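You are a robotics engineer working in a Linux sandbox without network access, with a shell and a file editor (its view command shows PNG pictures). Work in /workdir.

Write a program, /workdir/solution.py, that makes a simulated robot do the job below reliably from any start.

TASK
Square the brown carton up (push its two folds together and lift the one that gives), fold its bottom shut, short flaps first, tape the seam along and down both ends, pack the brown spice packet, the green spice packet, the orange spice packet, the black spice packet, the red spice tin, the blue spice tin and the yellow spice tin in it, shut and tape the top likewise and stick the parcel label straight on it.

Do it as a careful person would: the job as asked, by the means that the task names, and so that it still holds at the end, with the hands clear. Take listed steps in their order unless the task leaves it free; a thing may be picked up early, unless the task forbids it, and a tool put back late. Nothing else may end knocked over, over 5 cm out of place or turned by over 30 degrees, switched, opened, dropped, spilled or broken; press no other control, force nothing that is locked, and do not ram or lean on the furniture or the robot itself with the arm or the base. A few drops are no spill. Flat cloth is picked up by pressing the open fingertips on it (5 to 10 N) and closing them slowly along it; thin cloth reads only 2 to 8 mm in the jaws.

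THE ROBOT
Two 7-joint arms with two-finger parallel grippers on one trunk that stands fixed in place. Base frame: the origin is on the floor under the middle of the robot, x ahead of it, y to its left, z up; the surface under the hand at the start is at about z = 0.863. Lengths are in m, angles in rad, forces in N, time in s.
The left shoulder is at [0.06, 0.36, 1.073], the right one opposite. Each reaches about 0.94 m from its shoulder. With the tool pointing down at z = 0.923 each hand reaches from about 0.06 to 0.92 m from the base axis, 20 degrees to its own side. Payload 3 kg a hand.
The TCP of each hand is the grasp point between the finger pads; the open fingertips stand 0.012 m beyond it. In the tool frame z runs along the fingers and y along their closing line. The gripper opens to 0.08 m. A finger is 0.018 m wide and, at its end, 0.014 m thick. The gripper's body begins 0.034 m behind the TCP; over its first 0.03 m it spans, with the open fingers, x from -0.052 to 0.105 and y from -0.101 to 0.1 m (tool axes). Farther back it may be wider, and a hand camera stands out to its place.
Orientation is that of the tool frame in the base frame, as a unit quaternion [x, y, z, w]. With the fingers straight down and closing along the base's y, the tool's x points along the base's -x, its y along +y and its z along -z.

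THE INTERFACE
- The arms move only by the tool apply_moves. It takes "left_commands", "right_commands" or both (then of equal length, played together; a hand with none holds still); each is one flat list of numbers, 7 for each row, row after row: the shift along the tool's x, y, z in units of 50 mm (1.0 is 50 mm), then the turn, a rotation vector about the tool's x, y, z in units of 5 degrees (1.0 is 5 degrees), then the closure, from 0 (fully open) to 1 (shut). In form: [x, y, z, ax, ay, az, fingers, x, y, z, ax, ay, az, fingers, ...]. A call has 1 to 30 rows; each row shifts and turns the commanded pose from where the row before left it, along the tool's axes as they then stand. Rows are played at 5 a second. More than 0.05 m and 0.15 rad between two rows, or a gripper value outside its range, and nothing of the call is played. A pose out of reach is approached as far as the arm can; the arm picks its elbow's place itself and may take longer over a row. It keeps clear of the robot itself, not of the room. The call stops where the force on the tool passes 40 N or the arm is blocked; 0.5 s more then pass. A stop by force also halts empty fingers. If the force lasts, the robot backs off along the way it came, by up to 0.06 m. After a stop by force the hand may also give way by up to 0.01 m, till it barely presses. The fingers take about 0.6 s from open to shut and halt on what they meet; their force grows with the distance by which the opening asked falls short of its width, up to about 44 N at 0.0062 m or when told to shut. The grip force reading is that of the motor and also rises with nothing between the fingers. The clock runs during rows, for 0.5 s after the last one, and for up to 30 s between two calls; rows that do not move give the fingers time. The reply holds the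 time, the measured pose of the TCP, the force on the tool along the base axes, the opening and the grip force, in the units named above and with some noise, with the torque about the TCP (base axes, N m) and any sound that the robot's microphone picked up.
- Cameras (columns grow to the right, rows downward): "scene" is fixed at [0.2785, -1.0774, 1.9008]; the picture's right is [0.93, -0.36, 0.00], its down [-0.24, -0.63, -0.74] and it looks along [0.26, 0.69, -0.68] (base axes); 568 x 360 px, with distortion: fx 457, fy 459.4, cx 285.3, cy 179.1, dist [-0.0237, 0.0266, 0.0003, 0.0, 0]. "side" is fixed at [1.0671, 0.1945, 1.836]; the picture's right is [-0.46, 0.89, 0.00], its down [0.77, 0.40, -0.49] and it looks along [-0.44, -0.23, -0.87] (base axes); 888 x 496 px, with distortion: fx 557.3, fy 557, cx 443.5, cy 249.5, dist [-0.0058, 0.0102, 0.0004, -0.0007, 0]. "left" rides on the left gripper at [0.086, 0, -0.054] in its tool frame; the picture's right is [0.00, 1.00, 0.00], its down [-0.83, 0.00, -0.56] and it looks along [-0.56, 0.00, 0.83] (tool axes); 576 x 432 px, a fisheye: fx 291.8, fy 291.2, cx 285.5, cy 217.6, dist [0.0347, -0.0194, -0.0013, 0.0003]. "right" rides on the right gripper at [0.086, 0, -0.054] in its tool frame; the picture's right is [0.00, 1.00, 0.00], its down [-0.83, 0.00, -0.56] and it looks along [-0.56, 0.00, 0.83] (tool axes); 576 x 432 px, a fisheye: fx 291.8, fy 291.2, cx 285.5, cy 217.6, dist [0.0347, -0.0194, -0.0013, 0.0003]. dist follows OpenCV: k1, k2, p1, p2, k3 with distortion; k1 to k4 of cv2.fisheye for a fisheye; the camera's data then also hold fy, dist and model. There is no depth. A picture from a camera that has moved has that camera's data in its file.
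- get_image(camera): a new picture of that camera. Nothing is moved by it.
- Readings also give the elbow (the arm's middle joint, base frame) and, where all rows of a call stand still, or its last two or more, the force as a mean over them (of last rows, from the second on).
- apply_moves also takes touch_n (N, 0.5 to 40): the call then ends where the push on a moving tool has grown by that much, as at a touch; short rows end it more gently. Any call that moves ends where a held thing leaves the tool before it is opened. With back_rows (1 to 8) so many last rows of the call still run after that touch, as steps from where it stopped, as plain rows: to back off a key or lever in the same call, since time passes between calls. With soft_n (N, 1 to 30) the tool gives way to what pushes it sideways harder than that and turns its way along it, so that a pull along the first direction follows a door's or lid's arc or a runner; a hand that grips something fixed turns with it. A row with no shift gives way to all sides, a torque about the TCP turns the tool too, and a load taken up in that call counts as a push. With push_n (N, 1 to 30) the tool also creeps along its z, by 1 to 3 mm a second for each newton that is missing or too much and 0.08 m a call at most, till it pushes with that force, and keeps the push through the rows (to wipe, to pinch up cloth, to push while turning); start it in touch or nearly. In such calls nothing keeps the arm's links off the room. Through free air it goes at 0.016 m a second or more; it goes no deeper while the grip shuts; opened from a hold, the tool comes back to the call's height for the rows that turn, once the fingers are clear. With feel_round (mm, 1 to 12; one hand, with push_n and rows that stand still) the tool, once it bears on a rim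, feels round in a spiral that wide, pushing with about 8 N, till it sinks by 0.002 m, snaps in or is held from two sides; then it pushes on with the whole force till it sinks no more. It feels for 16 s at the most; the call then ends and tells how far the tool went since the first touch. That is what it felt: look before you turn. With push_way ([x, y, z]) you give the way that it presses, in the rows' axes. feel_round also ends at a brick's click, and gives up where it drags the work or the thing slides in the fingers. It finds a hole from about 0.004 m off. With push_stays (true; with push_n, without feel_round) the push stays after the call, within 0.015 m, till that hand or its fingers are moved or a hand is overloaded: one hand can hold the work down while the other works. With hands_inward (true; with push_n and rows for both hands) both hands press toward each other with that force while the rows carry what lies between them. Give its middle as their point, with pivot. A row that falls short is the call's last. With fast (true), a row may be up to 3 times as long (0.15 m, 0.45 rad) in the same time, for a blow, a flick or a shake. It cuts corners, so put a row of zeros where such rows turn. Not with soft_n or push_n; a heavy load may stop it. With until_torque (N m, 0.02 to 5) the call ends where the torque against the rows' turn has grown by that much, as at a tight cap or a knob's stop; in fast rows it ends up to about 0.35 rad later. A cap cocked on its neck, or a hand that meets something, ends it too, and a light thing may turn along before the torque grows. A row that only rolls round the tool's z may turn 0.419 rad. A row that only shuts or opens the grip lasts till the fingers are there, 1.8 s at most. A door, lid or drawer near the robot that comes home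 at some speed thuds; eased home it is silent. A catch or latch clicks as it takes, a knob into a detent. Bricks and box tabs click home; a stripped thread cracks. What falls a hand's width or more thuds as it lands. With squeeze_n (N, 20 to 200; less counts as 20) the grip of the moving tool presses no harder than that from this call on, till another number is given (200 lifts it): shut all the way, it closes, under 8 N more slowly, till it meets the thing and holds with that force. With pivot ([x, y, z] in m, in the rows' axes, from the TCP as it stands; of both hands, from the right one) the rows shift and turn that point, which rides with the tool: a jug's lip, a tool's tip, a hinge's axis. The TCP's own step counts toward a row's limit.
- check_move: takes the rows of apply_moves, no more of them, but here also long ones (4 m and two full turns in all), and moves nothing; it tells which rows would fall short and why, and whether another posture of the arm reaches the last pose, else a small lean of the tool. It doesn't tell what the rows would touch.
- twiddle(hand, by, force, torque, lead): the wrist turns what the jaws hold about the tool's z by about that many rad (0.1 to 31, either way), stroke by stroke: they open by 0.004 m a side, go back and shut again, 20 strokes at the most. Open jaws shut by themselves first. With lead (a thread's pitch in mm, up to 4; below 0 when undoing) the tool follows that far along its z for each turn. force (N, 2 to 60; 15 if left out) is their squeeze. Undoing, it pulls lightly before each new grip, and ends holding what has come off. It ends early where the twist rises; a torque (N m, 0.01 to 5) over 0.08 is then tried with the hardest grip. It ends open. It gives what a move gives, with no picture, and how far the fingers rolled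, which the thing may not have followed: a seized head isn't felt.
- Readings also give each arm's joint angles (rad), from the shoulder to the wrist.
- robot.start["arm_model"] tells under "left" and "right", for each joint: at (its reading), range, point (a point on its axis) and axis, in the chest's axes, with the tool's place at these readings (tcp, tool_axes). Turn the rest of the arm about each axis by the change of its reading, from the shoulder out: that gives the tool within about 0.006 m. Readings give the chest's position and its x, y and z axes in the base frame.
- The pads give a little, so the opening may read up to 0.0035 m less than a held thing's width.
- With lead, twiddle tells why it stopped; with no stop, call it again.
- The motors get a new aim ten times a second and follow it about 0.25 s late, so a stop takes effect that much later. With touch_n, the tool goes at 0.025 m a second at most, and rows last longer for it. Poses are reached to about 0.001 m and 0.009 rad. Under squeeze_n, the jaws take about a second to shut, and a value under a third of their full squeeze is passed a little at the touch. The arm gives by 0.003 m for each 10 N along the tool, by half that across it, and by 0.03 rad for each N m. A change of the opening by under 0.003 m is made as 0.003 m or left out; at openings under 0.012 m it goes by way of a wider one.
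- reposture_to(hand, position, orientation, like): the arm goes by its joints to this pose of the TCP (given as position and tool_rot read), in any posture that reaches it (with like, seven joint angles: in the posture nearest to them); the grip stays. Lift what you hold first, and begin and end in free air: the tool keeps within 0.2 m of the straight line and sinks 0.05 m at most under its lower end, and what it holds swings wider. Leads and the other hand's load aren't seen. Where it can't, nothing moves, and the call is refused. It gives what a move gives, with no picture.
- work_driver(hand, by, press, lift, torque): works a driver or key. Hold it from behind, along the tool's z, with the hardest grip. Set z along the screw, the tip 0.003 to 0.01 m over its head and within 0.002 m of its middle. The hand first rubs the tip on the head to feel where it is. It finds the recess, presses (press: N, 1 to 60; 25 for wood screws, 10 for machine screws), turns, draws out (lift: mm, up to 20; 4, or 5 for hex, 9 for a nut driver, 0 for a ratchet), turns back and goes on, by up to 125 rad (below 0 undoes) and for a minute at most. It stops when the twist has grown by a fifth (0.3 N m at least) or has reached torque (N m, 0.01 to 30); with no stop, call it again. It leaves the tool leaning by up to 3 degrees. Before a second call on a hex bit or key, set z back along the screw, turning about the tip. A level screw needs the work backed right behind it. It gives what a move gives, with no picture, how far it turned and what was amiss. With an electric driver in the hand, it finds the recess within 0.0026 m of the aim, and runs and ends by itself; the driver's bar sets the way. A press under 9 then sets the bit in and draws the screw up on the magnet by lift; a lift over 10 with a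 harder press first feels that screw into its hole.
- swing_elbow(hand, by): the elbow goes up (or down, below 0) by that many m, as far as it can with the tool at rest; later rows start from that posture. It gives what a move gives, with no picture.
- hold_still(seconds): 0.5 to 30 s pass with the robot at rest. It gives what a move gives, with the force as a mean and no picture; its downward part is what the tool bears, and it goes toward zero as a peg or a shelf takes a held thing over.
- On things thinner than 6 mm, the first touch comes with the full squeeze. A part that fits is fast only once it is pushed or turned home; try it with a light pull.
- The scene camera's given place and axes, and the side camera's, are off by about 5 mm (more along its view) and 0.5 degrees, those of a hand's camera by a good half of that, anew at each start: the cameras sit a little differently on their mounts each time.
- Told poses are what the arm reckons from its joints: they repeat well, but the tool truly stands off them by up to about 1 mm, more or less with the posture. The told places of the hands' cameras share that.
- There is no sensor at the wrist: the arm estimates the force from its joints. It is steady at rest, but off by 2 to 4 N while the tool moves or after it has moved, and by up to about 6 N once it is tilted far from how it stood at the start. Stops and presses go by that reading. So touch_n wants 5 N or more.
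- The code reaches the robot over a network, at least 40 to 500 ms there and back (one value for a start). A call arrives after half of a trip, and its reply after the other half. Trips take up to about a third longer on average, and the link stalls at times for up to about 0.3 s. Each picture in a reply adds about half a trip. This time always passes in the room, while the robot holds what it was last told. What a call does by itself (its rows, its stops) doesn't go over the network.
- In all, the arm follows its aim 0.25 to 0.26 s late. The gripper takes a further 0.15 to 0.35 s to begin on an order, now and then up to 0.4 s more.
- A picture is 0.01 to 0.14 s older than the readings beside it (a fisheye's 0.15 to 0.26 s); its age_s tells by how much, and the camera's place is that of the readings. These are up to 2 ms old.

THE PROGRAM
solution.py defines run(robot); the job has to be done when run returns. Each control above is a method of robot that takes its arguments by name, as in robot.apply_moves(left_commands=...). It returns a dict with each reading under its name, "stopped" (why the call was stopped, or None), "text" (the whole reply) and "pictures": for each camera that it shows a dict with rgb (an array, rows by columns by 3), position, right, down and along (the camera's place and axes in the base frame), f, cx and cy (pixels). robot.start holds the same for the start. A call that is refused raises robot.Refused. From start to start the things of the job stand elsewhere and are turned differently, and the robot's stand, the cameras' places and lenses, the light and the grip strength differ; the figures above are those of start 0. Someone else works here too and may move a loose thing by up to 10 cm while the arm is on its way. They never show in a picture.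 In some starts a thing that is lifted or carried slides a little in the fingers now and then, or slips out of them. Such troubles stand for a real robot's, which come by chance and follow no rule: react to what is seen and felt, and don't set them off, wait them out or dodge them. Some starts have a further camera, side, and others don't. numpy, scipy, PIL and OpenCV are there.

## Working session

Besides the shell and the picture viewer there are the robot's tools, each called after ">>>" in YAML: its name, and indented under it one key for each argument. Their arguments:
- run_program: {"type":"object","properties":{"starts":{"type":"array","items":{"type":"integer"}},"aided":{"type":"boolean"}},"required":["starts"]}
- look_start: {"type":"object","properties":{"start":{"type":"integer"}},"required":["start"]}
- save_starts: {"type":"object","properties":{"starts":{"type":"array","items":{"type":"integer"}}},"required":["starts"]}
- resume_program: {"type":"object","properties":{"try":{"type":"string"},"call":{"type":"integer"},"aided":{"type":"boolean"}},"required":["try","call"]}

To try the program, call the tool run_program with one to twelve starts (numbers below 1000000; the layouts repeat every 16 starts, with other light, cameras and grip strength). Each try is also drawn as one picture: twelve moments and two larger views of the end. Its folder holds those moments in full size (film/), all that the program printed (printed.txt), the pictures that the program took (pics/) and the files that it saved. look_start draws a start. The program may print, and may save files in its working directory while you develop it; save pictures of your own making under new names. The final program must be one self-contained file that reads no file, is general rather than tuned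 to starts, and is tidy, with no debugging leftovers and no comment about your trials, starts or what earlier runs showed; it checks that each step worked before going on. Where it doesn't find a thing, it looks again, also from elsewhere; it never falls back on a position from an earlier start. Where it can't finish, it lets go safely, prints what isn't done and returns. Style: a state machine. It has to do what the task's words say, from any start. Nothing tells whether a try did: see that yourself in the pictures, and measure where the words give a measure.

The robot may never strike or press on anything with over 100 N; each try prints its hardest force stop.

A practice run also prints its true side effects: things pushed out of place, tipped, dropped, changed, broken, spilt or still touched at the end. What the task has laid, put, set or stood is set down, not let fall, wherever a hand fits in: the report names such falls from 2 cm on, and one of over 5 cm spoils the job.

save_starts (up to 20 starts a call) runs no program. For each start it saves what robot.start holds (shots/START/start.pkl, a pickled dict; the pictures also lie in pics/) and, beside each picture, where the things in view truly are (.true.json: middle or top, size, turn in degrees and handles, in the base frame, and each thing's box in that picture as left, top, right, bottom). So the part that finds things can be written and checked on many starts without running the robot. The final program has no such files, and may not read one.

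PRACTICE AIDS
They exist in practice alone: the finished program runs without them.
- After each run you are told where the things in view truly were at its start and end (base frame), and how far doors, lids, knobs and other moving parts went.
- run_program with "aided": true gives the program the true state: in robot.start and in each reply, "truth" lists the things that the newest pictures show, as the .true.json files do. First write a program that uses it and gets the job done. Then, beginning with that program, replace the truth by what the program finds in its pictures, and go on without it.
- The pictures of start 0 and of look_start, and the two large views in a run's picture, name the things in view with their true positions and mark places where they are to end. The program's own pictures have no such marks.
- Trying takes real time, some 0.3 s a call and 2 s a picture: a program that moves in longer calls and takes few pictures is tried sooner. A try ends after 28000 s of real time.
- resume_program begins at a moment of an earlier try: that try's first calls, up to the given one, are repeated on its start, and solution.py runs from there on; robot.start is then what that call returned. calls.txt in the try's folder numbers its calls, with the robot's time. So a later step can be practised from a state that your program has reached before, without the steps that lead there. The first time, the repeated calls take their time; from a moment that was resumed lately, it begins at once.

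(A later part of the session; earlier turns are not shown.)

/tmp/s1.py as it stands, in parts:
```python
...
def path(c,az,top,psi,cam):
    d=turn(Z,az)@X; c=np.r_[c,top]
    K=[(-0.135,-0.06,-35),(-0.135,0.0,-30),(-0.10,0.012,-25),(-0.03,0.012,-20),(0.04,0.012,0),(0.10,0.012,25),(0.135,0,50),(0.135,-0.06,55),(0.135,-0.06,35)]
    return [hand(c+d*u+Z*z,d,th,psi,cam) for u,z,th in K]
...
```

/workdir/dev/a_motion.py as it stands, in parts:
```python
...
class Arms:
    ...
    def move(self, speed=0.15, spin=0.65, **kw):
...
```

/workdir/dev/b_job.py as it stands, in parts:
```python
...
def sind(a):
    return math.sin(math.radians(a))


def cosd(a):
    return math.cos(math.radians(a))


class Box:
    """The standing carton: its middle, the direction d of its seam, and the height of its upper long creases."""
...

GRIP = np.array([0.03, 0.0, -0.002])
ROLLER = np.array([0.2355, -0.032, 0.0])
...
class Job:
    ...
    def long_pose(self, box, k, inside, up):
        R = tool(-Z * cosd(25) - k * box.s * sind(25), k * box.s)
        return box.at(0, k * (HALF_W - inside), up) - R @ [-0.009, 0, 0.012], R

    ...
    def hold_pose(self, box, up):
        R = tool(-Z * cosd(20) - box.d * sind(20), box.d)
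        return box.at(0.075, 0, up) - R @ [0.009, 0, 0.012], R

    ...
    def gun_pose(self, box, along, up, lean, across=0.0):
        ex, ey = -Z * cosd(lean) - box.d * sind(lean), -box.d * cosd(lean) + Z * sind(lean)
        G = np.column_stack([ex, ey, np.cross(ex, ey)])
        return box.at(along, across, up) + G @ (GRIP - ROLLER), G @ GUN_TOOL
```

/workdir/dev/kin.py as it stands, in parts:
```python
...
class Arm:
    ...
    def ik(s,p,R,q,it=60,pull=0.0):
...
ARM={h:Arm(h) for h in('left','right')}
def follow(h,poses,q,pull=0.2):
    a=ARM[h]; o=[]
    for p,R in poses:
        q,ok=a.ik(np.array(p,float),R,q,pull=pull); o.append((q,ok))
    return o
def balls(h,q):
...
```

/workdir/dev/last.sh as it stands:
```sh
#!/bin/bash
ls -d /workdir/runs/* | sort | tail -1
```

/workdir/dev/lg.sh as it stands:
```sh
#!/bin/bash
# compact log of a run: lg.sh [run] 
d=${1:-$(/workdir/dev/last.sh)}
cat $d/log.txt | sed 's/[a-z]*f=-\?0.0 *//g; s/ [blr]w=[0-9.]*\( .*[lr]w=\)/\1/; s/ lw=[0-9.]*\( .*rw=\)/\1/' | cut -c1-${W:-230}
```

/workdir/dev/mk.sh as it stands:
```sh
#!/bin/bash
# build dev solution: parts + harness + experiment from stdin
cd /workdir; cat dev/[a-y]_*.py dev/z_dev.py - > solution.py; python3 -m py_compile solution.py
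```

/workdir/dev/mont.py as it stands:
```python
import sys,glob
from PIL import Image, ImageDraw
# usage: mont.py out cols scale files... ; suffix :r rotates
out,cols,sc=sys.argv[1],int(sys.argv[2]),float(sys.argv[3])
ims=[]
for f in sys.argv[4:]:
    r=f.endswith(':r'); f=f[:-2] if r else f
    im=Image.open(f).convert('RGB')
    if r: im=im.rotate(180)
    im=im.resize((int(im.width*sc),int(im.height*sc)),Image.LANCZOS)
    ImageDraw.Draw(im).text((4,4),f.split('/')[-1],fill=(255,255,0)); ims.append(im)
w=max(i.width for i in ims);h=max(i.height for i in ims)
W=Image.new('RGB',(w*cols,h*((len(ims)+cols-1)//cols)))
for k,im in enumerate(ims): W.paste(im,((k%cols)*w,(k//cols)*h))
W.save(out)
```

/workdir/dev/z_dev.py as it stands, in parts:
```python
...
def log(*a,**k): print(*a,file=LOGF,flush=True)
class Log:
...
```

View /workdir/v/a.png

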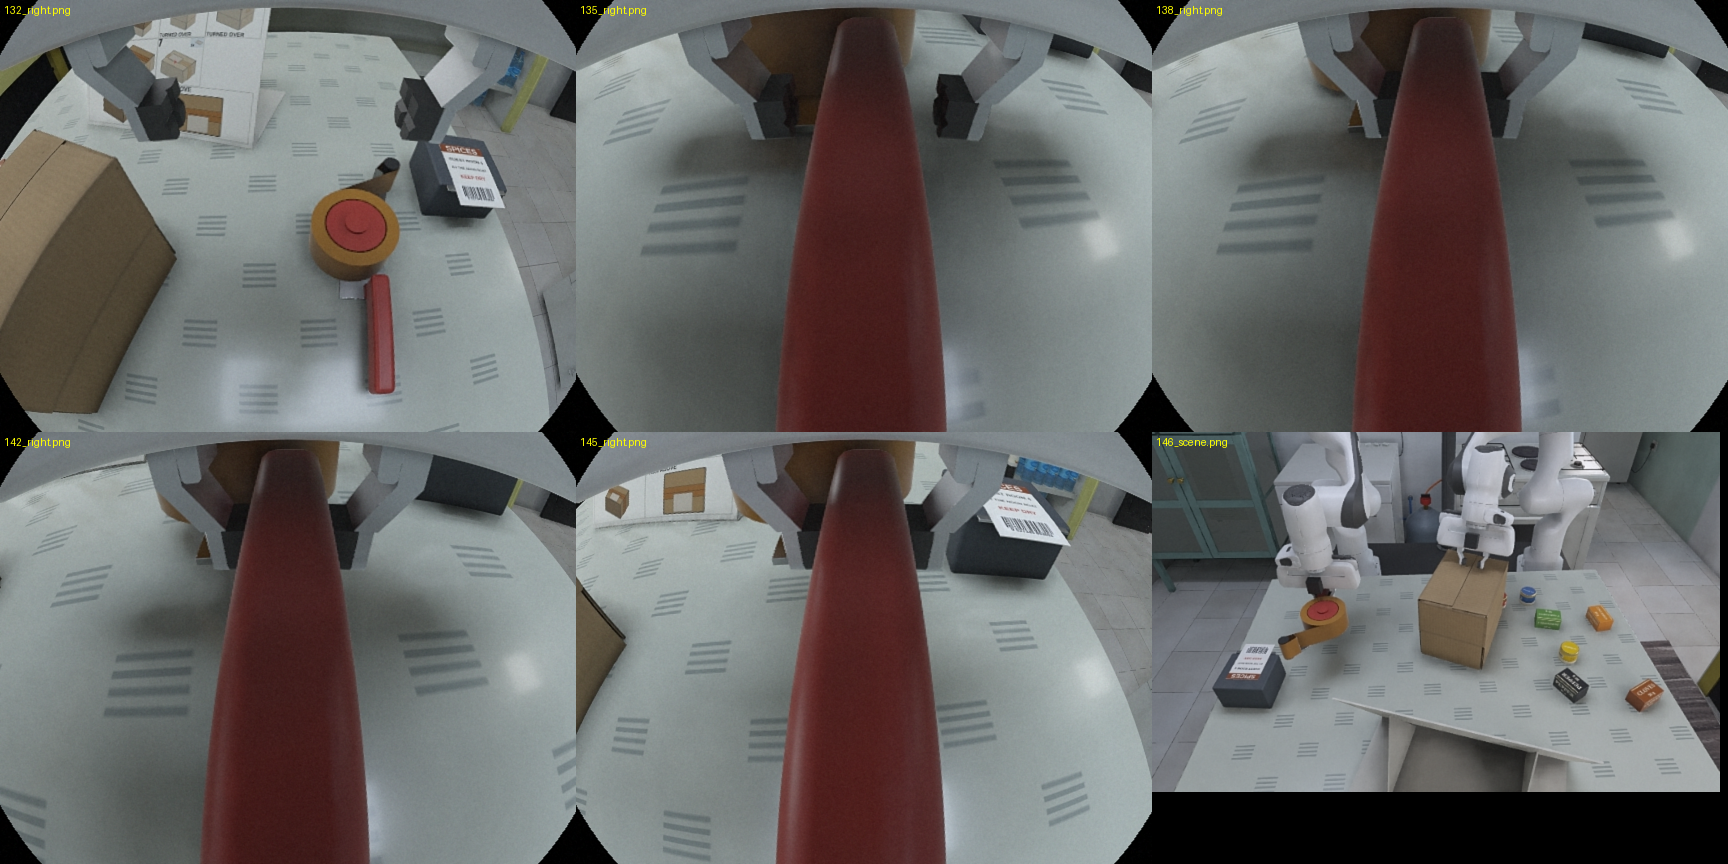

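```bash
cd /workdir; sed -i 's/GRIP = np.array(\[0.03, 0.0, -0.002\])/GRIP = np.array([0.045, 0.0, -0.002])/' dev/b_job.py
tail -1 runs/020_start12/calls.txt
dev/mk.sh <<'E'
def run(robot):
    robot=Log(robot); J=Job(robot); A=J.arms; A.grip['right']=1.0
    box=Box((0.5005,0.0237),160,0.187)
    P=lambda a,u,l: J.gun_pose(box,a,u,l)
    R90=P(0,0,90)[1]
    A.move(right=[([0.52,-0.3,1.2],None),([0.55,-0.2,1.25],R90)])
    A.move(right=[P(-0.25,0.15,45),P(-0.17,0.06,-10),P(-0.16,-0.055,-10)])
    log(A.last['right_joint angles'])
    def rep():
        r=robot.hold_still(seconds=0.5); log('   tq',r['right_torque'],[ (t['name'],t['centre'],t.get('yaw'),t.get('tilt')) for t in robot.now if 'tape' in t['name']])
    rep()
    for a in (-0.141,-0.138,-0.135,-0.132):
        A.move(right=[P(a,-0.055,-10)],speed=0.03); rep()
    robot.get_image(camera='scene')
    for u in (-0.04,-0.02,0.0):
        A.move(right=[P(-0.132,u,-10)],speed=0.03); rep()
    robot.get_image(camera='scene')
    A.move(right=[P(-0.125-0.008*cosd(g),0.002+0.0105*sind(g),-10) for g in (20,45,70,90)],speed=0.03); rep()
    for a in (-0.10,-0.06,-0.02):
        A.move(right=[P(a,0.0125,-10)],speed=0.04); rep()
    robot.get_image(camera='scene');robot.get_image(camera='left')
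E
```

```text
112 208.4 s get_image
```

>>> resume_program:
  try: "runs/020_start12"
  call: 112
  aided: true

```text
start 12: the program ran to its end; ended at 244 s after 29 calls; force stops 0; side effects: parcel back bottom is still touched; parcel front bottom is still touched; parcel gun is still touched; picture: runs/021_start12/film.png
truly, at the start (base frame, m): brown carton middle [0.602, 0.064, 0.865], turned -101.0 degrees; spice packet middle [0.744, 0.444, 0.882], turned 120.0 degrees; brown carton inside top [0.558, 0.072, 0.951], turned -101.0 degrees; spice packet middle [0.47, 0.273, 0.882], turned -100.0 degrees; spice packet middle [0.468, 0.425, 0.882], turned 10.0 degrees; spice packet middle [0.712, 0.275, 0.882], turned -146.0 degrees; spice tin middle [0.392, 0.135, 0.882], turned -170.0 degrees; spice tin middle [0.362, 0.234, 0.882], turned -122.0 degrees; spice tin middle [0.604, 0.298, 0.882], turned -111.0 degrees; parcel label middle [0.671, -0.505, 0.938], turned -93.0 degrees; brown carton back top flap middle [0.663, -0.12, 0.875], turned to 0.0 degrees (shut 90.0, open 0.0); brown carton back wall middle [0.571, -0.103, 0.875], turned to 178.0 degrees (shut 90.0, open 0.0); brown carton right top flap middle [0.653, -0.154, 0.868], turned to -0.0 degrees (shut 90.0, open 0.0); brown carton front top flap middle [0.694, 0.047, 0.865], turned to 0.0 degrees (shut 90.0, open 0.0); brown carton back bottom flap middle [0.479, -0.086, 0.875], turned to 0.0 degrees (shut 90.0, open 0.0); brown carton left top flap middle [0.697, 0.082, 0.872], turned to 0.0 degrees (shut 90.0, open 0.0)
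truly, at the end (base frame, m): brown carton middle [0.468, -0.057, 0.999], turned -20.0 degrees; spice packet middle [0.744, 0.444, 0.882], turned 120.0 degrees; brown carton inside top [0.497, 0.025, 1.044], turned -20.0 degrees; spice packet middle [0.47, 0.273, 0.882], turned -100.0 degrees; spice packet middle [0.468, 0.425, 0.882], turned 10.0 degrees; spice packet middle [0.712, 0.275, 0.882], turned -146.0 degrees; spice tin middle [0.381, 0.14, 0.882], turned -167.0 degrees; spice tin middle [0.362, 0.234, 0.882], turned -122.0 degrees; spice tin middle [0.604, 0.298, 0.882], turned -111.0 degrees; parcel label middle [0.671, -0.505, 0.938], turned -93.0 degrees; brown carton left bottom flap middle [0.426, 0.049, 1.043], turned to 94.2 degrees (shut 90.0, open 0.0); brown carton front bottom flap middle [0.482, -0.016, 1.05], turned to 90.4 degrees (shut 90.0, open 0.0); brown carton back bottom flap middle [0.518, 0.064, 1.05], turned to 90.3 degrees (shut 90.0, open 0.0); red tape gun middle [0.584, -0.008, 1.193], turned 159.0 degrees; brown carton left wall middle [0.386, 0.066, 0.999], turned to 87.7 degrees (shut 90.0, open 0.0); brown carton back wall middle [0.533, 0.104, 0.999], turned to 92.3 degrees (shut 90.0, open 0.0)
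truly, parts that move: brown carton back top flap turns from 90 (shut) to 0 (open) degrees: 0 at the start, 0 to 0 on the way, 0 at the end; brown carton back wall turns from 90 (shut) to 0 (open) degrees: 178 at the start, 92.3 to 178 on the way, 92.3 at the end; brown carton right top flap turns from 90 (shut) to 0 (open) degrees: -0 at the start, -0 to -0 on the way, -0 at the end; brown carton front top flap turns from 90 (shut) to 0 (open) degrees: 0 at the start, 0 to 0 on the way, 0 at the end; brown carton back bottom flap turns from 90 (shut) to 0 (open) degrees: 0 at the start, 0 to 90.3 on the way, 90.3 at the end; brown carton left top flap turns from 90 (shut) to 0 (open) degrees: 0 at the start, 0 to 0 on the way, 0 at the end; brown carton left bottom flap turns from 90 (shut) to 0 (open) degrees: 94.2 at the start, 94.2 to 94.2 on the way, 94.2 at the end; brown carton front bottom flap turns from 90 (shut) to 0 (open) degrees: 90.4 at the start, 90.4 to 90.4 on the way, 90.4 at the end
```

```bash
cd /workdir; W=220 dev/lg.sh | grep -v '^#[0-9]*  t' | sed 's/hold_still//'; d=$(dev/last.sh); python3 dev/mont.py v/a.png 2 1.5 $(ls $d/pics/*scene.png | tail -3) $(ls $d/pics/*left.png | tail -1):r
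```

```text
[0.033, 0.269, 0.258, 1.847, 1.876, 1.009, 1.094]
#3  t219 L(0.4435,0.0429,1.0658) F(-3.0,-0.6,13.7) o0.0339 R(0.7119,-0.0514,1.1791) F(1.7,-2.8,-5.9) o0.0220 C(0.468,-0.057,0.999) y-20 t90 bbf=90.3 fbf=90.4 lbf=94.2 lw=87.7  
   tq [0.06, -0.22, 0.16] [('red tape gun', [0.719, -0.056, 1.124], 161.0, 90)]
#5  t221 L(0.4435,0.0429,1.0658) F(-2.9,-0.6,13.7) o0.0339 R(0.6937,-0.0450,1.1788) F(1.4,-3.4,-7.1) o0.0220 C(0.468,-0.057,0.999) y-20 t90 bbf=90.3 fbf=90.4 lbf=94.2 lw=87.7  
   tq [0.22, -0.31, 0.22] [('red tape gun', [0.701, -0.05, 1.124], 161.0, 90)]
#7  t223 L(0.4436,0.0429,1.0658) F(-2.9,-0.6,13.7) o0.0339 R(0.6911,-0.0436,1.1790) F(1.6,-3.1,-5.1) o0.0220 C(0.468,-0.057,0.999) y-20 t90 bbf=90.3 fbf=90.4 lbf=94.2 lw=87.7  
   tq [0.08, -0.19, 0.35] [('red tape gun', [0.698, -0.049, 1.124], 161.0, 90)]
#9  t225 L(0.4436,0.0429,1.0658) F(-3.2,-0.5,13.8) o0.0339 R(0.6885,-0.0430,1.1792) F(2.3,-3.6,-4.6) o0.0220 C(0.468,-0.057,0.999) y-20 t90 bbf=90.3 fbf=90.4 lbf=94.2 lw=87.7  
   tq [-0.11, -0.37, 0.01] [('red tape gun', [0.696, -0.048, 1.124], 161.0, 90)]
#11  t227 L(0.4435,0.0429,1.0658) F(-3.6,-0.4,13.7) o0.0339 R(0.6866,-0.0429,1.1790) F(5.9,-3.7,-6.0) o0.0220 C(0.468,-0.057,0.999) y-20 t90 bbf=90.3 fbf=90.4 lbf=94.2 lw=87.7  
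   tq [-0.11, -1.06, 0.26] [('red tape gun', [0.694, -0.048, 1.124], 160.0, 90)]
#12 img scene C(0.468,-0.057,0.999) y-20 t90 bbf=90.3 fbf=90.4 lbf=94.2 lw=87.7
#14  t229 L(0.4435,0.0429,1.0658) F(-3.4,-0.4,13.7) o0.0339 R(0.6869,-0.0425,1.1934) F(5.5,-5.6,-7.5) o0.0220 C(0.468,-0.057,0.999) y-20 t90 bbf=90.3 fbf=90.4 lbf=94.2 lw=87.7  
   tq [-0.19, -1.02, 0.21] [('red tape gun', [0.695, -0.048, 1.138], 161.0, 90)]
#16  t231 L(0.4435,0.0429,1.0658) F(-3.4,-0.3,13.8) o0.0339 R(0.6862,-0.0427,1.2133) F(5.3,-5.4,-6.9) o0.0220 C(0.468,-0.057,0.999) y-20 t90 bbf=90.3 fbf=90.4 lbf=94.2 lw=87.7  
   tq [-0.2, -1.06, 0.18] [('red tape gun', [0.694, -0.048, 1.158], 161.0, 90)]
#18  t234 L(0.4435,0.0429,1.0658) F(-3.5,-0.4,13.7) o0.0339 R(0.6857,-0.0430,1.2336) F(4.7,-5.3,-7.6) o0.0220 C(0.468,-0.057,0.999) y-20 t90 bbf=90.3 fbf=90.4 lbf=94.2 lw=87.7  
   tq [-0.19, -1.0, 0.05] [('red tape gun', [0.694, -0.048, 1.178], 161.0, 90)]
#19 img scene C(0.468,-0.057,0.999) y-20 t90 bbf=90.3 fbf=90.4 lbf=94.2 lw=87.7
#21  t236 L(0.4435,0.0429,1.0658) F(-3.1,-0.3,13.7) o0.0339 R(0.6794,-0.0398,1.2487) F(4.5,-3.5,-2.5) o0.0220 C(0.468,-0.057,0.999) y-20 t90 bbf=90.3 fbf=90.4 lbf=94.2 lw=87.7  
   tq [-0.04, -0.57, 0.1] [('red tape gun', [0.687, -0.045, 1.193], 159.0, 90)]
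#23  t239 L(0.4435,0.0429,1.0658) F(-2.6,-0.7,13.4) o0.0339 R(0.6541,-0.0303,1.2483) F(3.1,-1.9,3.0) o0.0220 C(0.468,-0.057,0.999) y-20 t90 bbf=90.3 fbf=90.4 lbf=94.2 lw=87.7  
   tq [0.09, 0.08, 0.24] [('red tape gun', [0.66, -0.034, 1.193], 159.0, 90)]
#25  t241 L(0.4435,0.0429,1.0658) F(-2.5,-0.6,13.4) o0.0339 R(0.6166,-0.0168,1.2483) F(2.9,-3.6,3.0) o0.0220 C(0.468,-0.057,0.999) y-20 t90 bbf=90.3 fbf=90.4 lbf=94.2 lw=87.7  
   tq [0.22, 0.17, 0.39] [('red tape gun', [0.622, -0.021, 1.193], 159.0, 90)]
#27  t244 L(0.4435,0.0429,1.0658) F(-2.6,-0.7,13.2) o0.0339 R(0.5786,-0.0037,1.2483) F(2.7,-4.6,3.2) o0.0220 C(0.468,-0.057,0.999) y-20 t90 bbf=90.3 fbf=90.4 lbf=94.2 lw=87.7  
   tq [0.2, 0.25, 0.15] [('red tape gun', [0.584, -0.008, 1.193], 159.0, 90)]
#28 img scene C(0.468,-0.057,0.999) y-20 t90 bbf=90.3 fbf=90.4 lbf=94.2 lw=87.7
#29 img left C(0.468,-0.057,0.999) y-20 t90 bbf=90.3 fbf=90.4 lbf=94.2 lw=87.7
```

View /workdir/v/a.png

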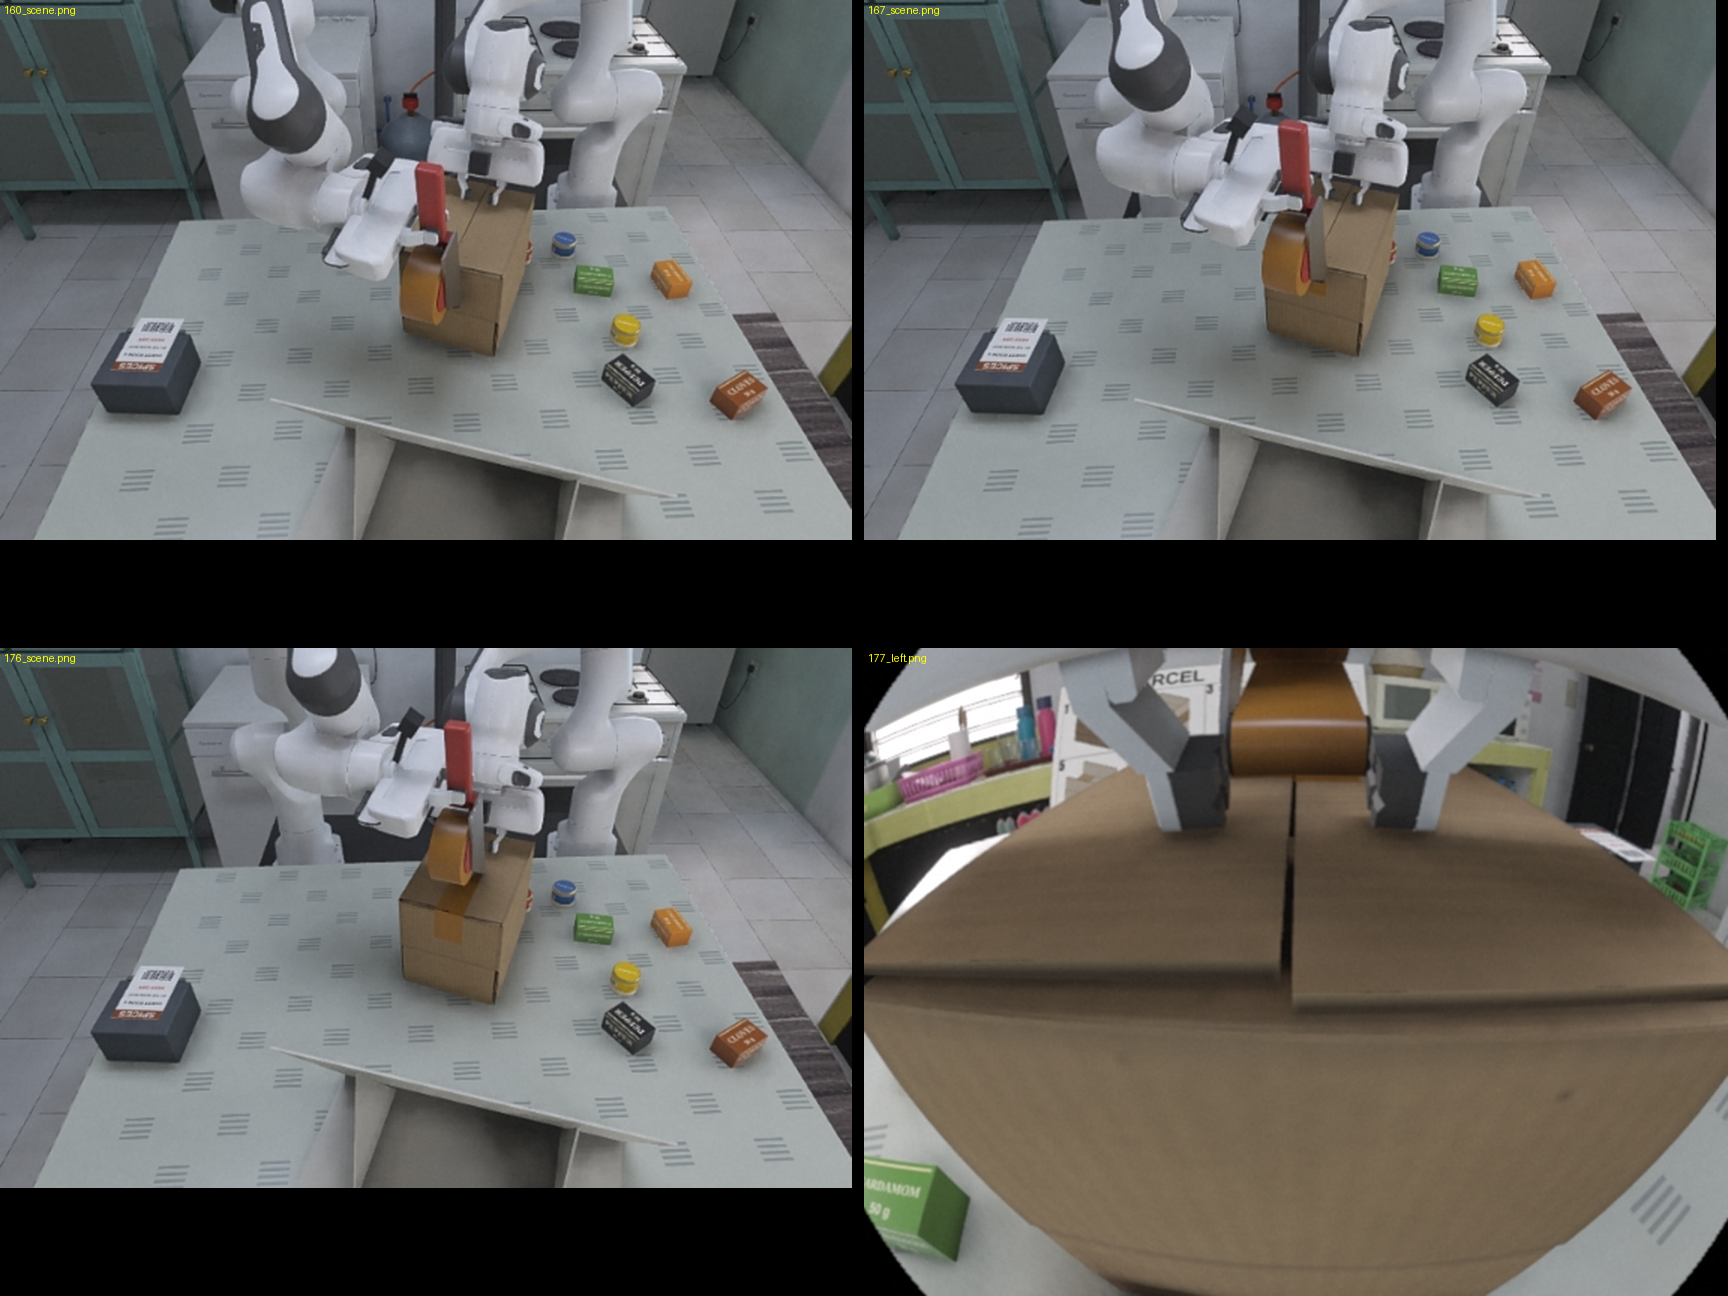

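```bash
cd /workdir
tail -1 runs/021_start12/calls.txt
dev/mk.sh <<'E'
def run(robot):
    robot=Log(robot); J=Job(robot); A=J.arms; A.grip['right']=1.0
    box=Box((0.5005,0.0237),160,0.187)
    P=lambda a,u,l: J.gun_pose(box,a,u,l)
    def rep():
        r=robot.hold_still(seconds=0.5); log('   tq',r['right_torque'],[ (t['name'],t['centre'],t.get('yaw'),t.get('tilt')) for t in robot.now if 'tape' in t['name']],r['right_joint angles'])
    A.move(right=[P(0.0,0.0125,-10)],speed=0.04)
    A.move(left=[J.hold_pose(box,0.03)],speed=0.04); rep()
    robot.get_image(camera='left')
    def side(up,al=0.03):
        p,R=J.long_pose(box,1,0.025,up); return p+al*box.d,R
    A.move(left=[(*side(0.04,0.06),0.01),side(0.02)])
    A.move(left=[side(-0.002)],speed=0.03); rep()
    A.move(right=[P(0.05,0.0125,15),P(0.11,0.0125,55)],speed=0.05); rep()
    robot.get_image(camera='scene')
    A.move(right=[P(0.121+0.010*sind(g),0.002+0.0105*cosd(g),55) for g in (0,30,60,90)],speed=0.03); rep()
    for u in (-0.02,-0.055):
        A.move(right=[P(0.131,u,55)],speed=0.03); rep()
    robot.get_image(camera='scene')
    for l in (45,40,35,30):
        A.move(right=[P(0.131,-0.055,l)],speed=0.03); rep()
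    A.move(right=[P(0.16,-0.055,30)],speed=0.03); rep()
    robot.get_image(camera='scene')
E
```

```text
141 244.2 s get_image
```

>>> resume_program:
  try: "runs/021_start12"
  call: 141
  aided: true

```text
start 12: the program ran to its end; ended at 286 s after 29 calls; force stops 1, the hardest at 42 N; side effects: parcel back bottom is still touched; parcel gun is still touched; picture: runs/022_start12/film.png
truly, at the start (base frame, m): brown carton middle [0.602, 0.064, 0.865], turned -101.0 degrees; spice packet middle [0.744, 0.444, 0.882], turned 120.0 degrees; brown carton inside top [0.558, 0.072, 0.951], turned -101.0 degrees; spice packet middle [0.47, 0.273, 0.882], turned -100.0 degrees; spice packet middle [0.468, 0.425, 0.882], turned 10.0 degrees; spice packet middle [0.712, 0.275, 0.882], turned -146.0 degrees; spice tin middle [0.392, 0.135, 0.882], turned -170.0 degrees; spice tin middle [0.362, 0.234, 0.882], turned -122.0 degrees; spice tin middle [0.604, 0.298, 0.882], turned -111.0 degrees; parcel label middle [0.671, -0.505, 0.938], turned -93.0 degrees; brown carton back top flap middle [0.663, -0.12, 0.875], turned to 0.0 degrees (shut 90.0, open 0.0); brown carton back wall middle [0.571, -0.103, 0.875], turned to 178.0 degrees (shut 90.0, open 0.0); brown carton right top flap middle [0.653, -0.154, 0.868], turned to -0.0 degrees (shut 90.0, open 0.0); brown carton front top flap middle [0.694, 0.047, 0.865], turned to 0.0 degrees (shut 90.0, open 0.0); brown carton back bottom flap middle [0.479, -0.086, 0.875], turned to 0.0 degrees (shut 90.0, open 0.0); brown carton left top flap middle [0.697, 0.082, 0.872], turned to 0.0 degrees (shut 90.0, open 0.0)
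truly, at the end (base frame, m): brown carton middle [0.512, -0.056, 0.999], turned -8.0 degrees; spice packet middle [0.744, 0.444, 0.882], turned 120.0 degrees; brown carton inside top [0.524, 0.03, 1.044], turned -8.0 degrees; spice packet middle [0.47, 0.273, 0.882], turned -100.0 degrees; spice packet middle [0.468, 0.425, 0.882], turned 10.0 degrees; spice packet middle [0.712, 0.275, 0.882], turned -146.0 degrees; spice tin middle [0.381, 0.14, 0.882], turned -167.0 degrees; spice tin middle [0.362, 0.234, 0.882], turned -122.0 degrees; spice tin middle [0.604, 0.298, 0.882], turned -111.0 degrees; parcel label middle [0.671, -0.505, 0.938], turned -93.0 degrees; brown carton back bottom flap middle [0.537, 0.073, 1.05], turned to 90.3 degrees (shut 90.0, open 0.0); red tape gun middle [0.32, 0.088, 1.142], turned -23.0 degrees; brown carton back wall middle [0.543, 0.115, 0.999], turned to 92.3 degrees (shut 90.0, open 0.0); brown carton left bottom flap middle [0.449, 0.04, 1.043], turned to 94.2 degrees (shut 90.0, open 0.0); brown carton front bottom flap middle [0.518, -0.013, 1.05], turned to 90.3 degrees (shut 90.0, open 0.0); brown carton left wall middle [0.407, 0.047, 0.999], turned to 87.7 degrees (shut 90.0, open 0.0)
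truly, parts that move: brown carton back top flap turns from 90 (shut) to 0 (open) degrees: 0 at the start, 0 to 0 on the way, 0 at the end; brown carton back wall turns from 90 (shut) to 0 (open) degrees: 178 at the start, 92.3 to 178 on the way, 92.3 at the end; brown carton right top flap turns from 90 (shut) to 0 (open) degrees: -0 at the start, -0 to -0 on the way, -0 at the end; brown carton front top flap turns from 90 (shut) to 0 (open) degrees: 0 at the start, 0 to 0 on the way, 0 at the end; brown carton back bottom flap turns from 90 (shut) to 0 (open) degrees: 0 at the start, 0 to 90.3 on the way, 90.3 at the end; brown carton left top flap turns from 90 (shut) to 0 (open) degrees: 0 at the start, 0 to 0 on the way, 0 at the end; brown carton left bottom flap turns from 90 (shut) to 0 (open) degrees: 94.2 at the start, 94.2 to 94.2 on the way, 94.2 at the end; brown carton front bottom flap turns from 90 (shut) to 0 (open) degrees: 90.4 at the start, 90.3 to 90.4 on the way, 90.3 at the end
```

```bash
cd /workdir; W=260 dev/lg.sh | sed 's/hold_still//' | awk '!/^#[0-9]+  t[0-9]+ [RL]\([^)]*\) F\([^)]*\) o[0-9.]* C/ || /STOP|\||sound|heard/'; d=$(dev/last.sh); python3 dev/mont.py v/a.png 2 1.5 $(ls $d/pics/*scene.png | tail -3) $(ls $d/pics/*left.png | tail -1):r
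```

```text
#1  t245 R(0.5624,0.0043,1.2482) F(4.5,-4.9,10.9) o0.0220 C(0.468,-0.057,0.999) y-20 t90 bbf=90.3 fbf=90.4 lbf=94.2 lw=87.7  heard: rip
#3  t248 L(0.4341,0.0492,1.0887) F(-2.0,-0.2,-0.7) o0.0347 R(0.5626,0.0044,1.2478) F(2.2,-3.4,10.2) o0.0220 C(0.468,-0.056,0.999) y-20 t90 bbf=90.3 fbf=90.4 lbf=94.2 lw=87.7  
   tq [0.47, 0.34, 0.2] [('red tape gun', [0.568, 0.0, 1.192], 159.0, 90)] [0.12, -0.164, 0.342, 2.194, 2.056, 0.894, 1.138]
#4 img left C(0.468,-0.056,0.999) y-20 t90 bbf=90.3 fbf=90.4 lbf=94.2 lw=87.7
#7  t254 L(0.4980,0.1068,1.0661) F(-9.7,-1.6,37.5) o0.0091 R(0.5610,0.0047,1.2480) F(1.3,-3.2,8.7) o0.0220 C(0.468,-0.056,0.999) y-20 t90 bbf=90.3 bw=92.3 fbf=90.4 lbf=94.2 rbf=91.2  
   tq [0.37, 0.52, -0.03] [('red tape gun', [0.567, 0.001, 1.192], 159.0, 90)] [0.122, -0.164, 0.344, 2.194, 2.058, 0.892, 1.131]
#8  t255 R(0.5607,0.0049,1.2477) F(1.9,-3.1,-5.0) o0.0220 C(0.467,-0.056,0.999) y-20 t90 bbf=90.3 bw=92.3 fbf=90.4 lbf=94.2 rbf=91.2 STOP:stopped in row 2 (left hand): the force on the tool passed its limit at 42 N (the readings are from after the  
#9  t256 L(0.4990,0.1069,1.0667) F(-0.6,-3.0,1.1) o0.0091 R(0.5613,0.0048,1.2478) F(1.3,-3.9,-6.7) o0.0220 C(0.467,-0.056,0.999) y-20 t90 bbf=90.3 bw=92.3 fbf=90.4 lbf=94.2 rbf=91.2  
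   tq [0.22, -0.27, 0.2] [('red tape gun', [0.567, 0.001, 1.192], 160.0, 90)] [0.124, -0.168, 0.342, 2.196, 2.056, 0.89, 1.14]
#10 img scene C(0.467,-0.056,0.999) y-20 t90 bbf=90.3 bw=92.3 fbf=90.4 lbf=94.2 rbf=91.2
#11  t263 R(0.3951,0.0650,1.2276) F(-2.3,-4.4,15.1) o0.0283 C(0.509,-0.055,0.999) y-8 t90 bbf=90.3 fbf=90.4 lbf=94.2 lw=87.7  heard: rip, rip, rip, snap
#13  t270 L(0.4989,0.1065,1.0668) F(-1.0,-2.9,1.1) o0.0091 R(0.2501,0.1189,1.1859) F(1.1,-2.9,-5.9) o0.0245 C(0.512,-0.056,0.999) y-8 t90 bbf=90.3 fbf=90.4 lbf=94.2 lw=87.7  
   tq [0.13, -0.14, 0.31] [('red tape gun', [0.292, 0.101, 1.167], -21.0, 90)] [0.234, -0.778, 0.939, 2.588, 2.847, 0.635, -0.106]
#15  t272 L(0.4987,0.1065,1.0668) F(-1.6,-2.8,0.8) o0.0091 R(0.2505,0.1190,1.1627) F(0.9,-2.8,-6.5) o0.0245 C(0.512,-0.056,0.999) y-8 t90 bbf=90.3 fbf=90.3 lbf=94.2 lw=87.7  
   tq [0.11, 0.03, 0.16] [('red tape gun', [0.292, 0.101, 1.145], -21.0, 90)] [0.044, -1.009, 1.147, 2.639, 2.861, 0.75, 0.152]
#17  t274 L(0.4987,0.1066,1.0668) F(-1.8,-2.3,0.9) o0.0095 R(0.2514,0.1182,1.1542) F(0.6,-2.8,-6.7) o0.0241 C(0.512,-0.056,0.999) y-8 t90 bbf=90.3 fbf=90.3 lbf=94.2 lw=87.7  
   tq [0.21, 0.03, 0.25] [('red tape gun', [0.293, 0.1, 1.137], -22.0, 89)] [-0.063, -1.262, 1.265, 2.67, 2.861, 0.841, 0.415]
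#18 img scene C(0.512,-0.056,0.999) y-8 t90 bbf=90.3 fbf=90.3 lbf=94.2 lw=87.7
#20  t277 L(0.4987,0.1066,1.0668) F(-1.7,-2.3,1.0) o0.0095 R(0.2727,0.1082,1.1514) F(0.9,-3.8,-4.7) o0.0241 C(0.512,-0.056,0.999) y-8 t90 bbf=90.3 fbf=90.3 lbf=94.2 lw=87.7  
   tq [-0.07, -0.06, 0.28] [('red tape gun', [0.311, 0.091, 1.126], -22.0, 89)] [-0.086, -1.168, 1.232, 2.684, 2.852, 0.881, 0.497]
#22  t279 L(0.4987,0.1066,1.0668) F(-1.9,-2.3,0.9) o0.0095 R(0.2862,0.1043,1.1611) F(1.2,-2.8,-6.5) o0.0241 C(0.512,-0.056,0.999) y-8 t90 bbf=90.3 fbf=90.3 lbf=94.2 lw=87.7  
   tq [0.22, -0.16, 0.29] [('red tape gun', [0.322, 0.088, 1.132], -22.0, 89)] [-0.099, -1.108, 1.183, 2.674, 2.796, 0.897, 0.553]
#24  t281 L(0.4987,0.1066,1.0668) F(-1.8,-2.2,1.1) o0.0095 R(0.3002,0.0990,1.1692) F(0.4,-3.4,-6.1) o0.0234 C(0.512,-0.056,0.999) y-8 t90 bbf=90.3 fbf=90.3 lbf=94.2 lw=87.7  
   tq [0.01, 0.16, 0.01] [('red tape gun', [0.335, 0.083, 1.138], -23.0, 89)] [-0.117, -1.061, 1.143, 2.665, 2.749, 0.913, 0.621]
#26  t284 L(0.4987,0.1066,1.0668) F(-1.9,-2.1,0.9) o0.0095 R(0.3148,0.0934,1.1759) F(1.6,-2.8,-5.0) o0.0234 C(0.512,-0.056,0.999) y-8 t90 bbf=90.3 fbf=90.3 lbf=94.2 lw=87.7  
   tq [-0.13, -0.12, 0.24] [('red tape gun', [0.347, 0.078, 1.142], -23.0, 89)] [-0.133, -1.011, 1.105, 2.656, 2.714, 0.935, 0.677]
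#28  t286 L(0.4987,0.1066,1.0668) F(-1.7,-2.3,1.0) o0.0091 R(0.2876,0.1028,1.1760) F(1.8,-2.6,-5.2) o0.0234 C(0.512,-0.056,0.999) y-8 t90 bbf=90.3 fbf=90.3 lbf=94.2 lw=87.7  
   tq [0.06, 0.08, 0.22] [('red tape gun', [0.32, 0.088, 1.142], -23.0, 89)] [-0.066, -1.052, 1.122, 2.656, 2.752, 0.864, 0.696]
#29 img scene C(0.512,-0.056,0.999) y-8 t90 bbf=90.3 fbf=90.3 lbf=94.2 lw=87.7
```

View /workdir/v/a.png

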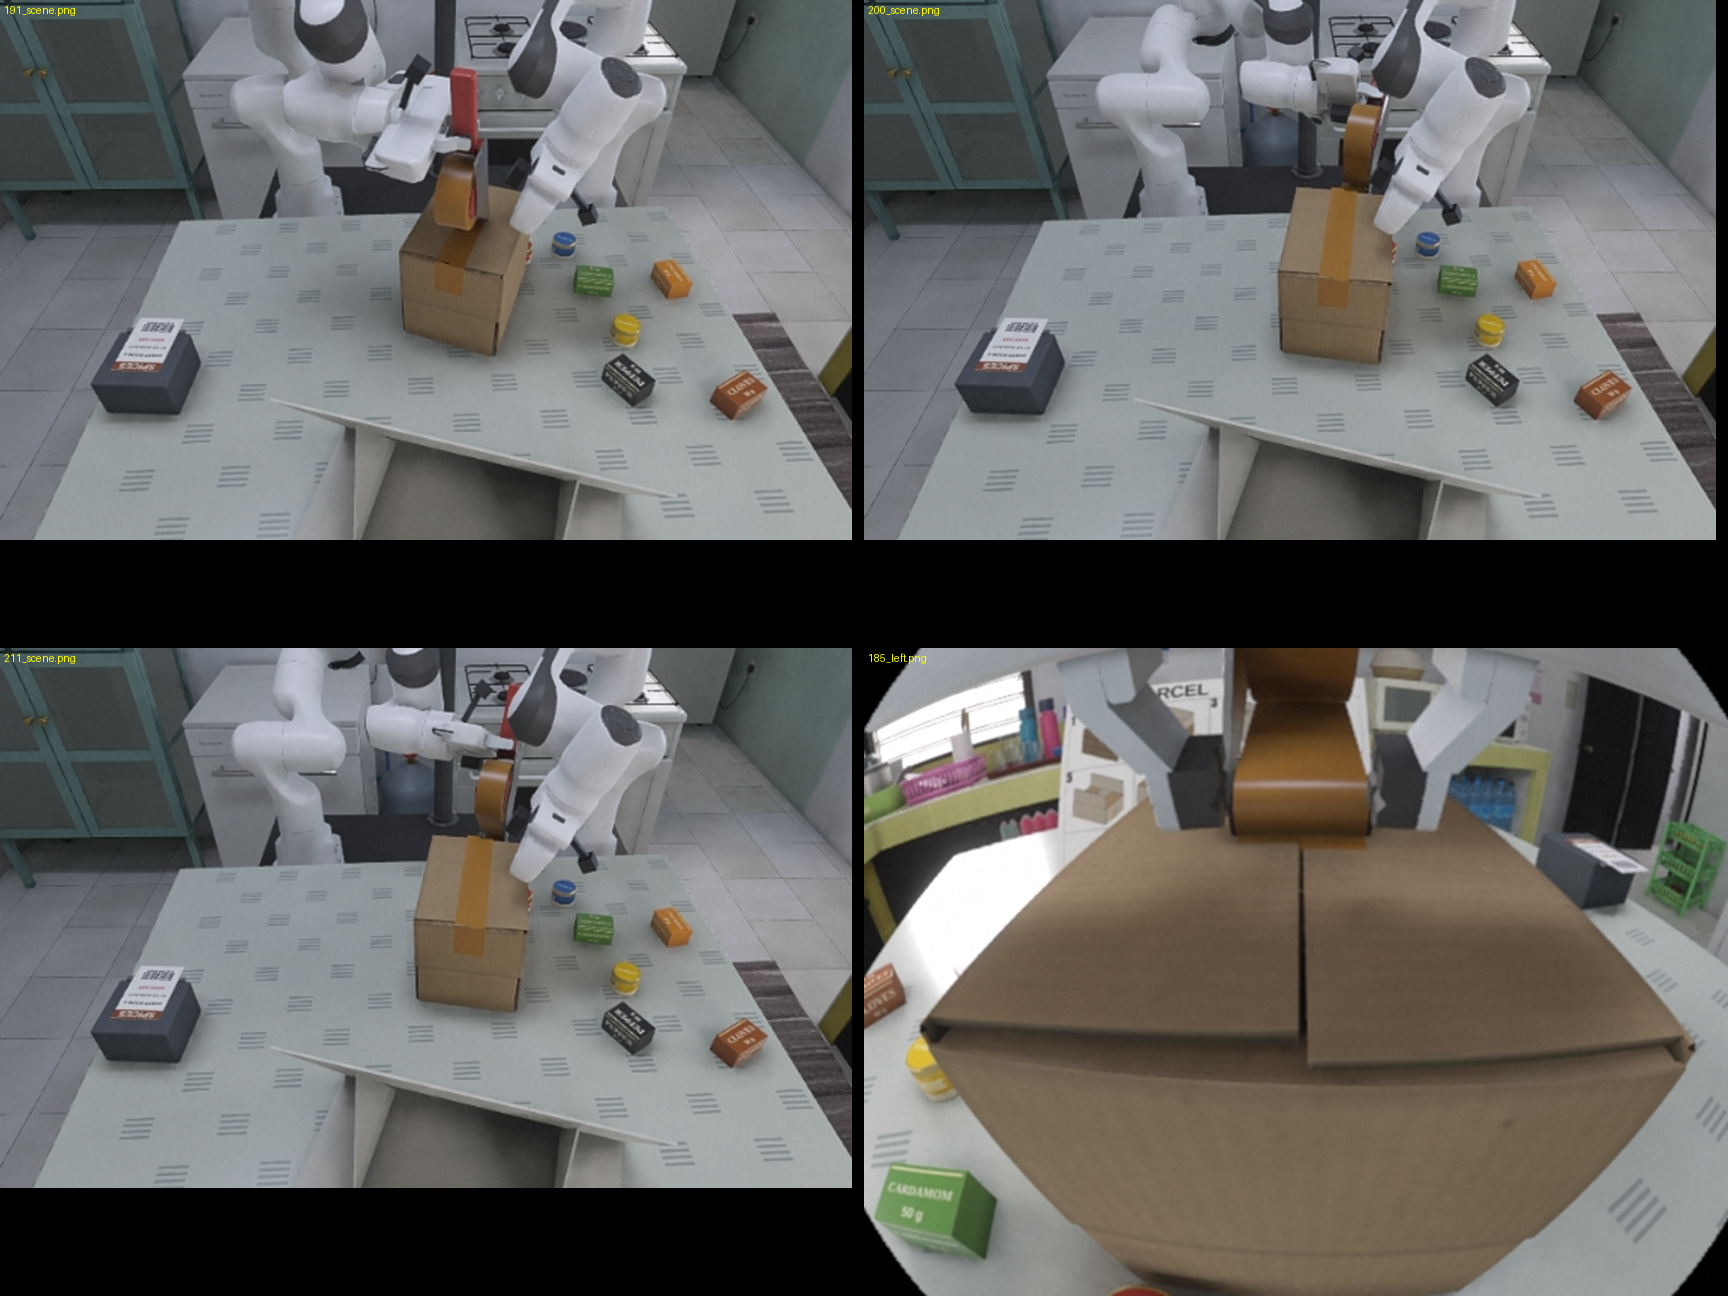

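```bash
cd /workdir
cat > /tmp/ik1.py <<'E'
import sys; sys.path.insert(0,'/workdir/dev')
from kin import *
exec(open('/workdir/dev/a_motion.py').read()); exec(open('/workdir/dev/b_job.py').read())
print(ARM['right'].rg.T)
J=Job.__new__(Job)
for az in (120,135,150,165):
  for c in ((0.5,0.0),(0.55,0.0),(0.5,0.08),(0.55,0.08)):
    o=''
    for H in (0.187,0.104):
        box=Box(c,az,H); P=lambda a,u,l:J.gun_pose(box,a,u,l)
        keys=[(-0.17,0.06,-15),(-0.16,-0.055,-15),(-0.13,0.012,-15),(-0.07,0.012,-15),(0,0.012,-15),(0,0.012,10),(0,0.012,30),(0,0.012,52),(0.06,0.012,52),(0.13,0.012,52),(0.131,-0.06,52),(0.131,-0.06,35),(0.16,-0.06,35)]
        q=[0.033,0.269,0.258,1.847,1.876,1.009,1.094]
        for _ in range(3): q,ok=ARM['right'].ik(*P(*keys[0]),q,pull=0.2)
        res=follow('right',[P(*k) for k in keys],q)
        Q=np.array([r[0] for r in res]); a=ARM['right']
        m=np.minimum(Q-a.rg[:,0],a.rg[:,1]-Q)
        low=min((balls('right',q)[0][3:,2]-balls('right',q)[1][3:]).min() for q in Q)
        o+=' | ok%d marg %s low %.2f'%(all(r[1] for r in res),np.round(m.min(0),1).tolist(),low)
    print(az,c,o)
E
python3 /tmp/ik1.py
```

```text
[[-2.86234 -1.72788 -2.86234  0.10472 -2.86234 -0.57596 -3.64774]
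 [ 2.86234  1.72788  2.86234  3.03687  2.86234  3.12414  2.07694]]
120 (0.5, 0.0)  | ok1 marg [2.1, 0.2, 1.3, 0.6, 0.0, 0.5, 0.6] low 1.01 | ok0 marg [2.1, 0.0, 1.2, 0.6, 0.0, 0.5, 0.5] low 0.93
120 (0.55, 0.0)  | ok0 marg [2.0, 0.2, 1.3, 0.8, 0.0, 0.6, 0.6] low 1.01 | ok0 marg [2.0, 0.0, 1.3, 0.7, 0.0, 0.6, 0.6] low 0.95
120 (0.5, 0.08)  | ok1 marg [1.9, 0.3, 1.0, 0.7, 0.0, 0.2, 0.5] low 1.01 | ok0 marg [1.9, 0.1, 1.1, 0.6, 0.0, 0.3, 0.1] low 0.92
120 (0.55, 0.08)  | ok0 marg [1.8, 0.3, 1.0, 0.9, 0.0, 0.2, 0.5] low 1.01 | ok0 marg [2.6, 0.0, 1.1, 0.8, 0.0, 1.1, 0.9] low 0.96
135 (0.5, 0.0)  | ok1 marg [2.4, 0.1, 1.4, 0.7, 0.0, 0.9, 0.8] low 0.99 | ok0 marg [2.3, 0.0, 1.2, 0.6, 0.0, 0.9, 0.7] low 0.95
135 (0.55, 0.0)  | ok0 marg [2.3, 0.1, 1.4, 0.8, 0.0, 1.0, 0.8] low 0.99 | ok0 marg [2.2, 0.0, 1.3, 0.7, 0.0, 1.0, 0.8] low 0.95
135 (0.5, 0.08)  | ok1 marg [2.2, 0.1, 1.4, 0.9, 0.0, 0.8, 0.7] low 0.99 | ok0 marg [2.2, 0.0, 1.3, 0.8, 0.0, 0.7, 0.7] low 0.95
135 (0.55, 0.08)  | ok0 marg [2.1, 0.1, 1.4, 1.0, 0.0, 0.8, 0.8] low 0.99 | ok0 marg [2.4, 0.0, 1.2, 0.8, 0.0, 1.1, 1.0] low 0.95
150 (0.5, 0.0)  | ok0 marg [2.6, 0.0, 1.4, 0.4, 0.0, 1.1, 0.7] low 0.97 | ok0 marg [2.6, 0.0, 1.2, 0.4, 0.0, 1.3, 0.9] low 0.94
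150 (0.55, 0.0)  | ok0 marg [2.5, 0.4, 1.5, 0.5, 0.0, 1.2, 0.7] low 1.01 | ok0 marg [2.5, 0.7, 1.4, 0.4, 0.0, 1.3, 0.9] low 0.93
150 (0.5, 0.08)  | ok0 marg [2.4, 0.0, 1.4, 0.7, 0.0, 1.1, 0.7] low 0.96 | ok0 marg [2.4, 0.0, 1.3, 0.7, 0.0, 1.1, 0.9] low 0.95
150 (0.55, 0.08)  | ok0 marg [2.3, 0.1, 1.4, 0.7, 0.0, 1.1, 0.7] low 0.98 | ok0 marg [2.4, 0.0, 1.3, 0.7, 0.0, 1.2, 0.9] low 0.96
165 (0.5, 0.0)  | ok1 marg [2.4, 0.9, 2.0, 0.2, 0.1, 1.3, 0.6] low 1.01 | ok0 marg [2.2, 1.0, 2.2, 0.2, 0.0, 1.4, 0.8] low 0.96
165 (0.55, 0.0)  | ok1 marg [2.5, 1.0, 2.2, 0.3, 0.2, 1.4, 0.5] low 1.01 | ok1 marg [2.4, 1.1, 2.2, 0.2, 0.1, 1.5, 0.7] low 0.96
165 (0.5, 0.08)  | ok0 marg [2.6, 1.1, 1.8, 0.4, 0.0, 1.2, 0.6] low 1.01 | ok0 marg [2.4, 1.2, 1.9, 0.4, 0.0, 1.4, 0.8] low 0.95
165 (0.55, 0.08)  | ok1 marg [2.6, 1.1, 2.0, 0.5, 0.1, 1.3, 0.5] low 1.01 | ok1 marg [2.6, 1.0, 2.0, 0.5, 0.0, 1.4, 0.7] low 0.96
```

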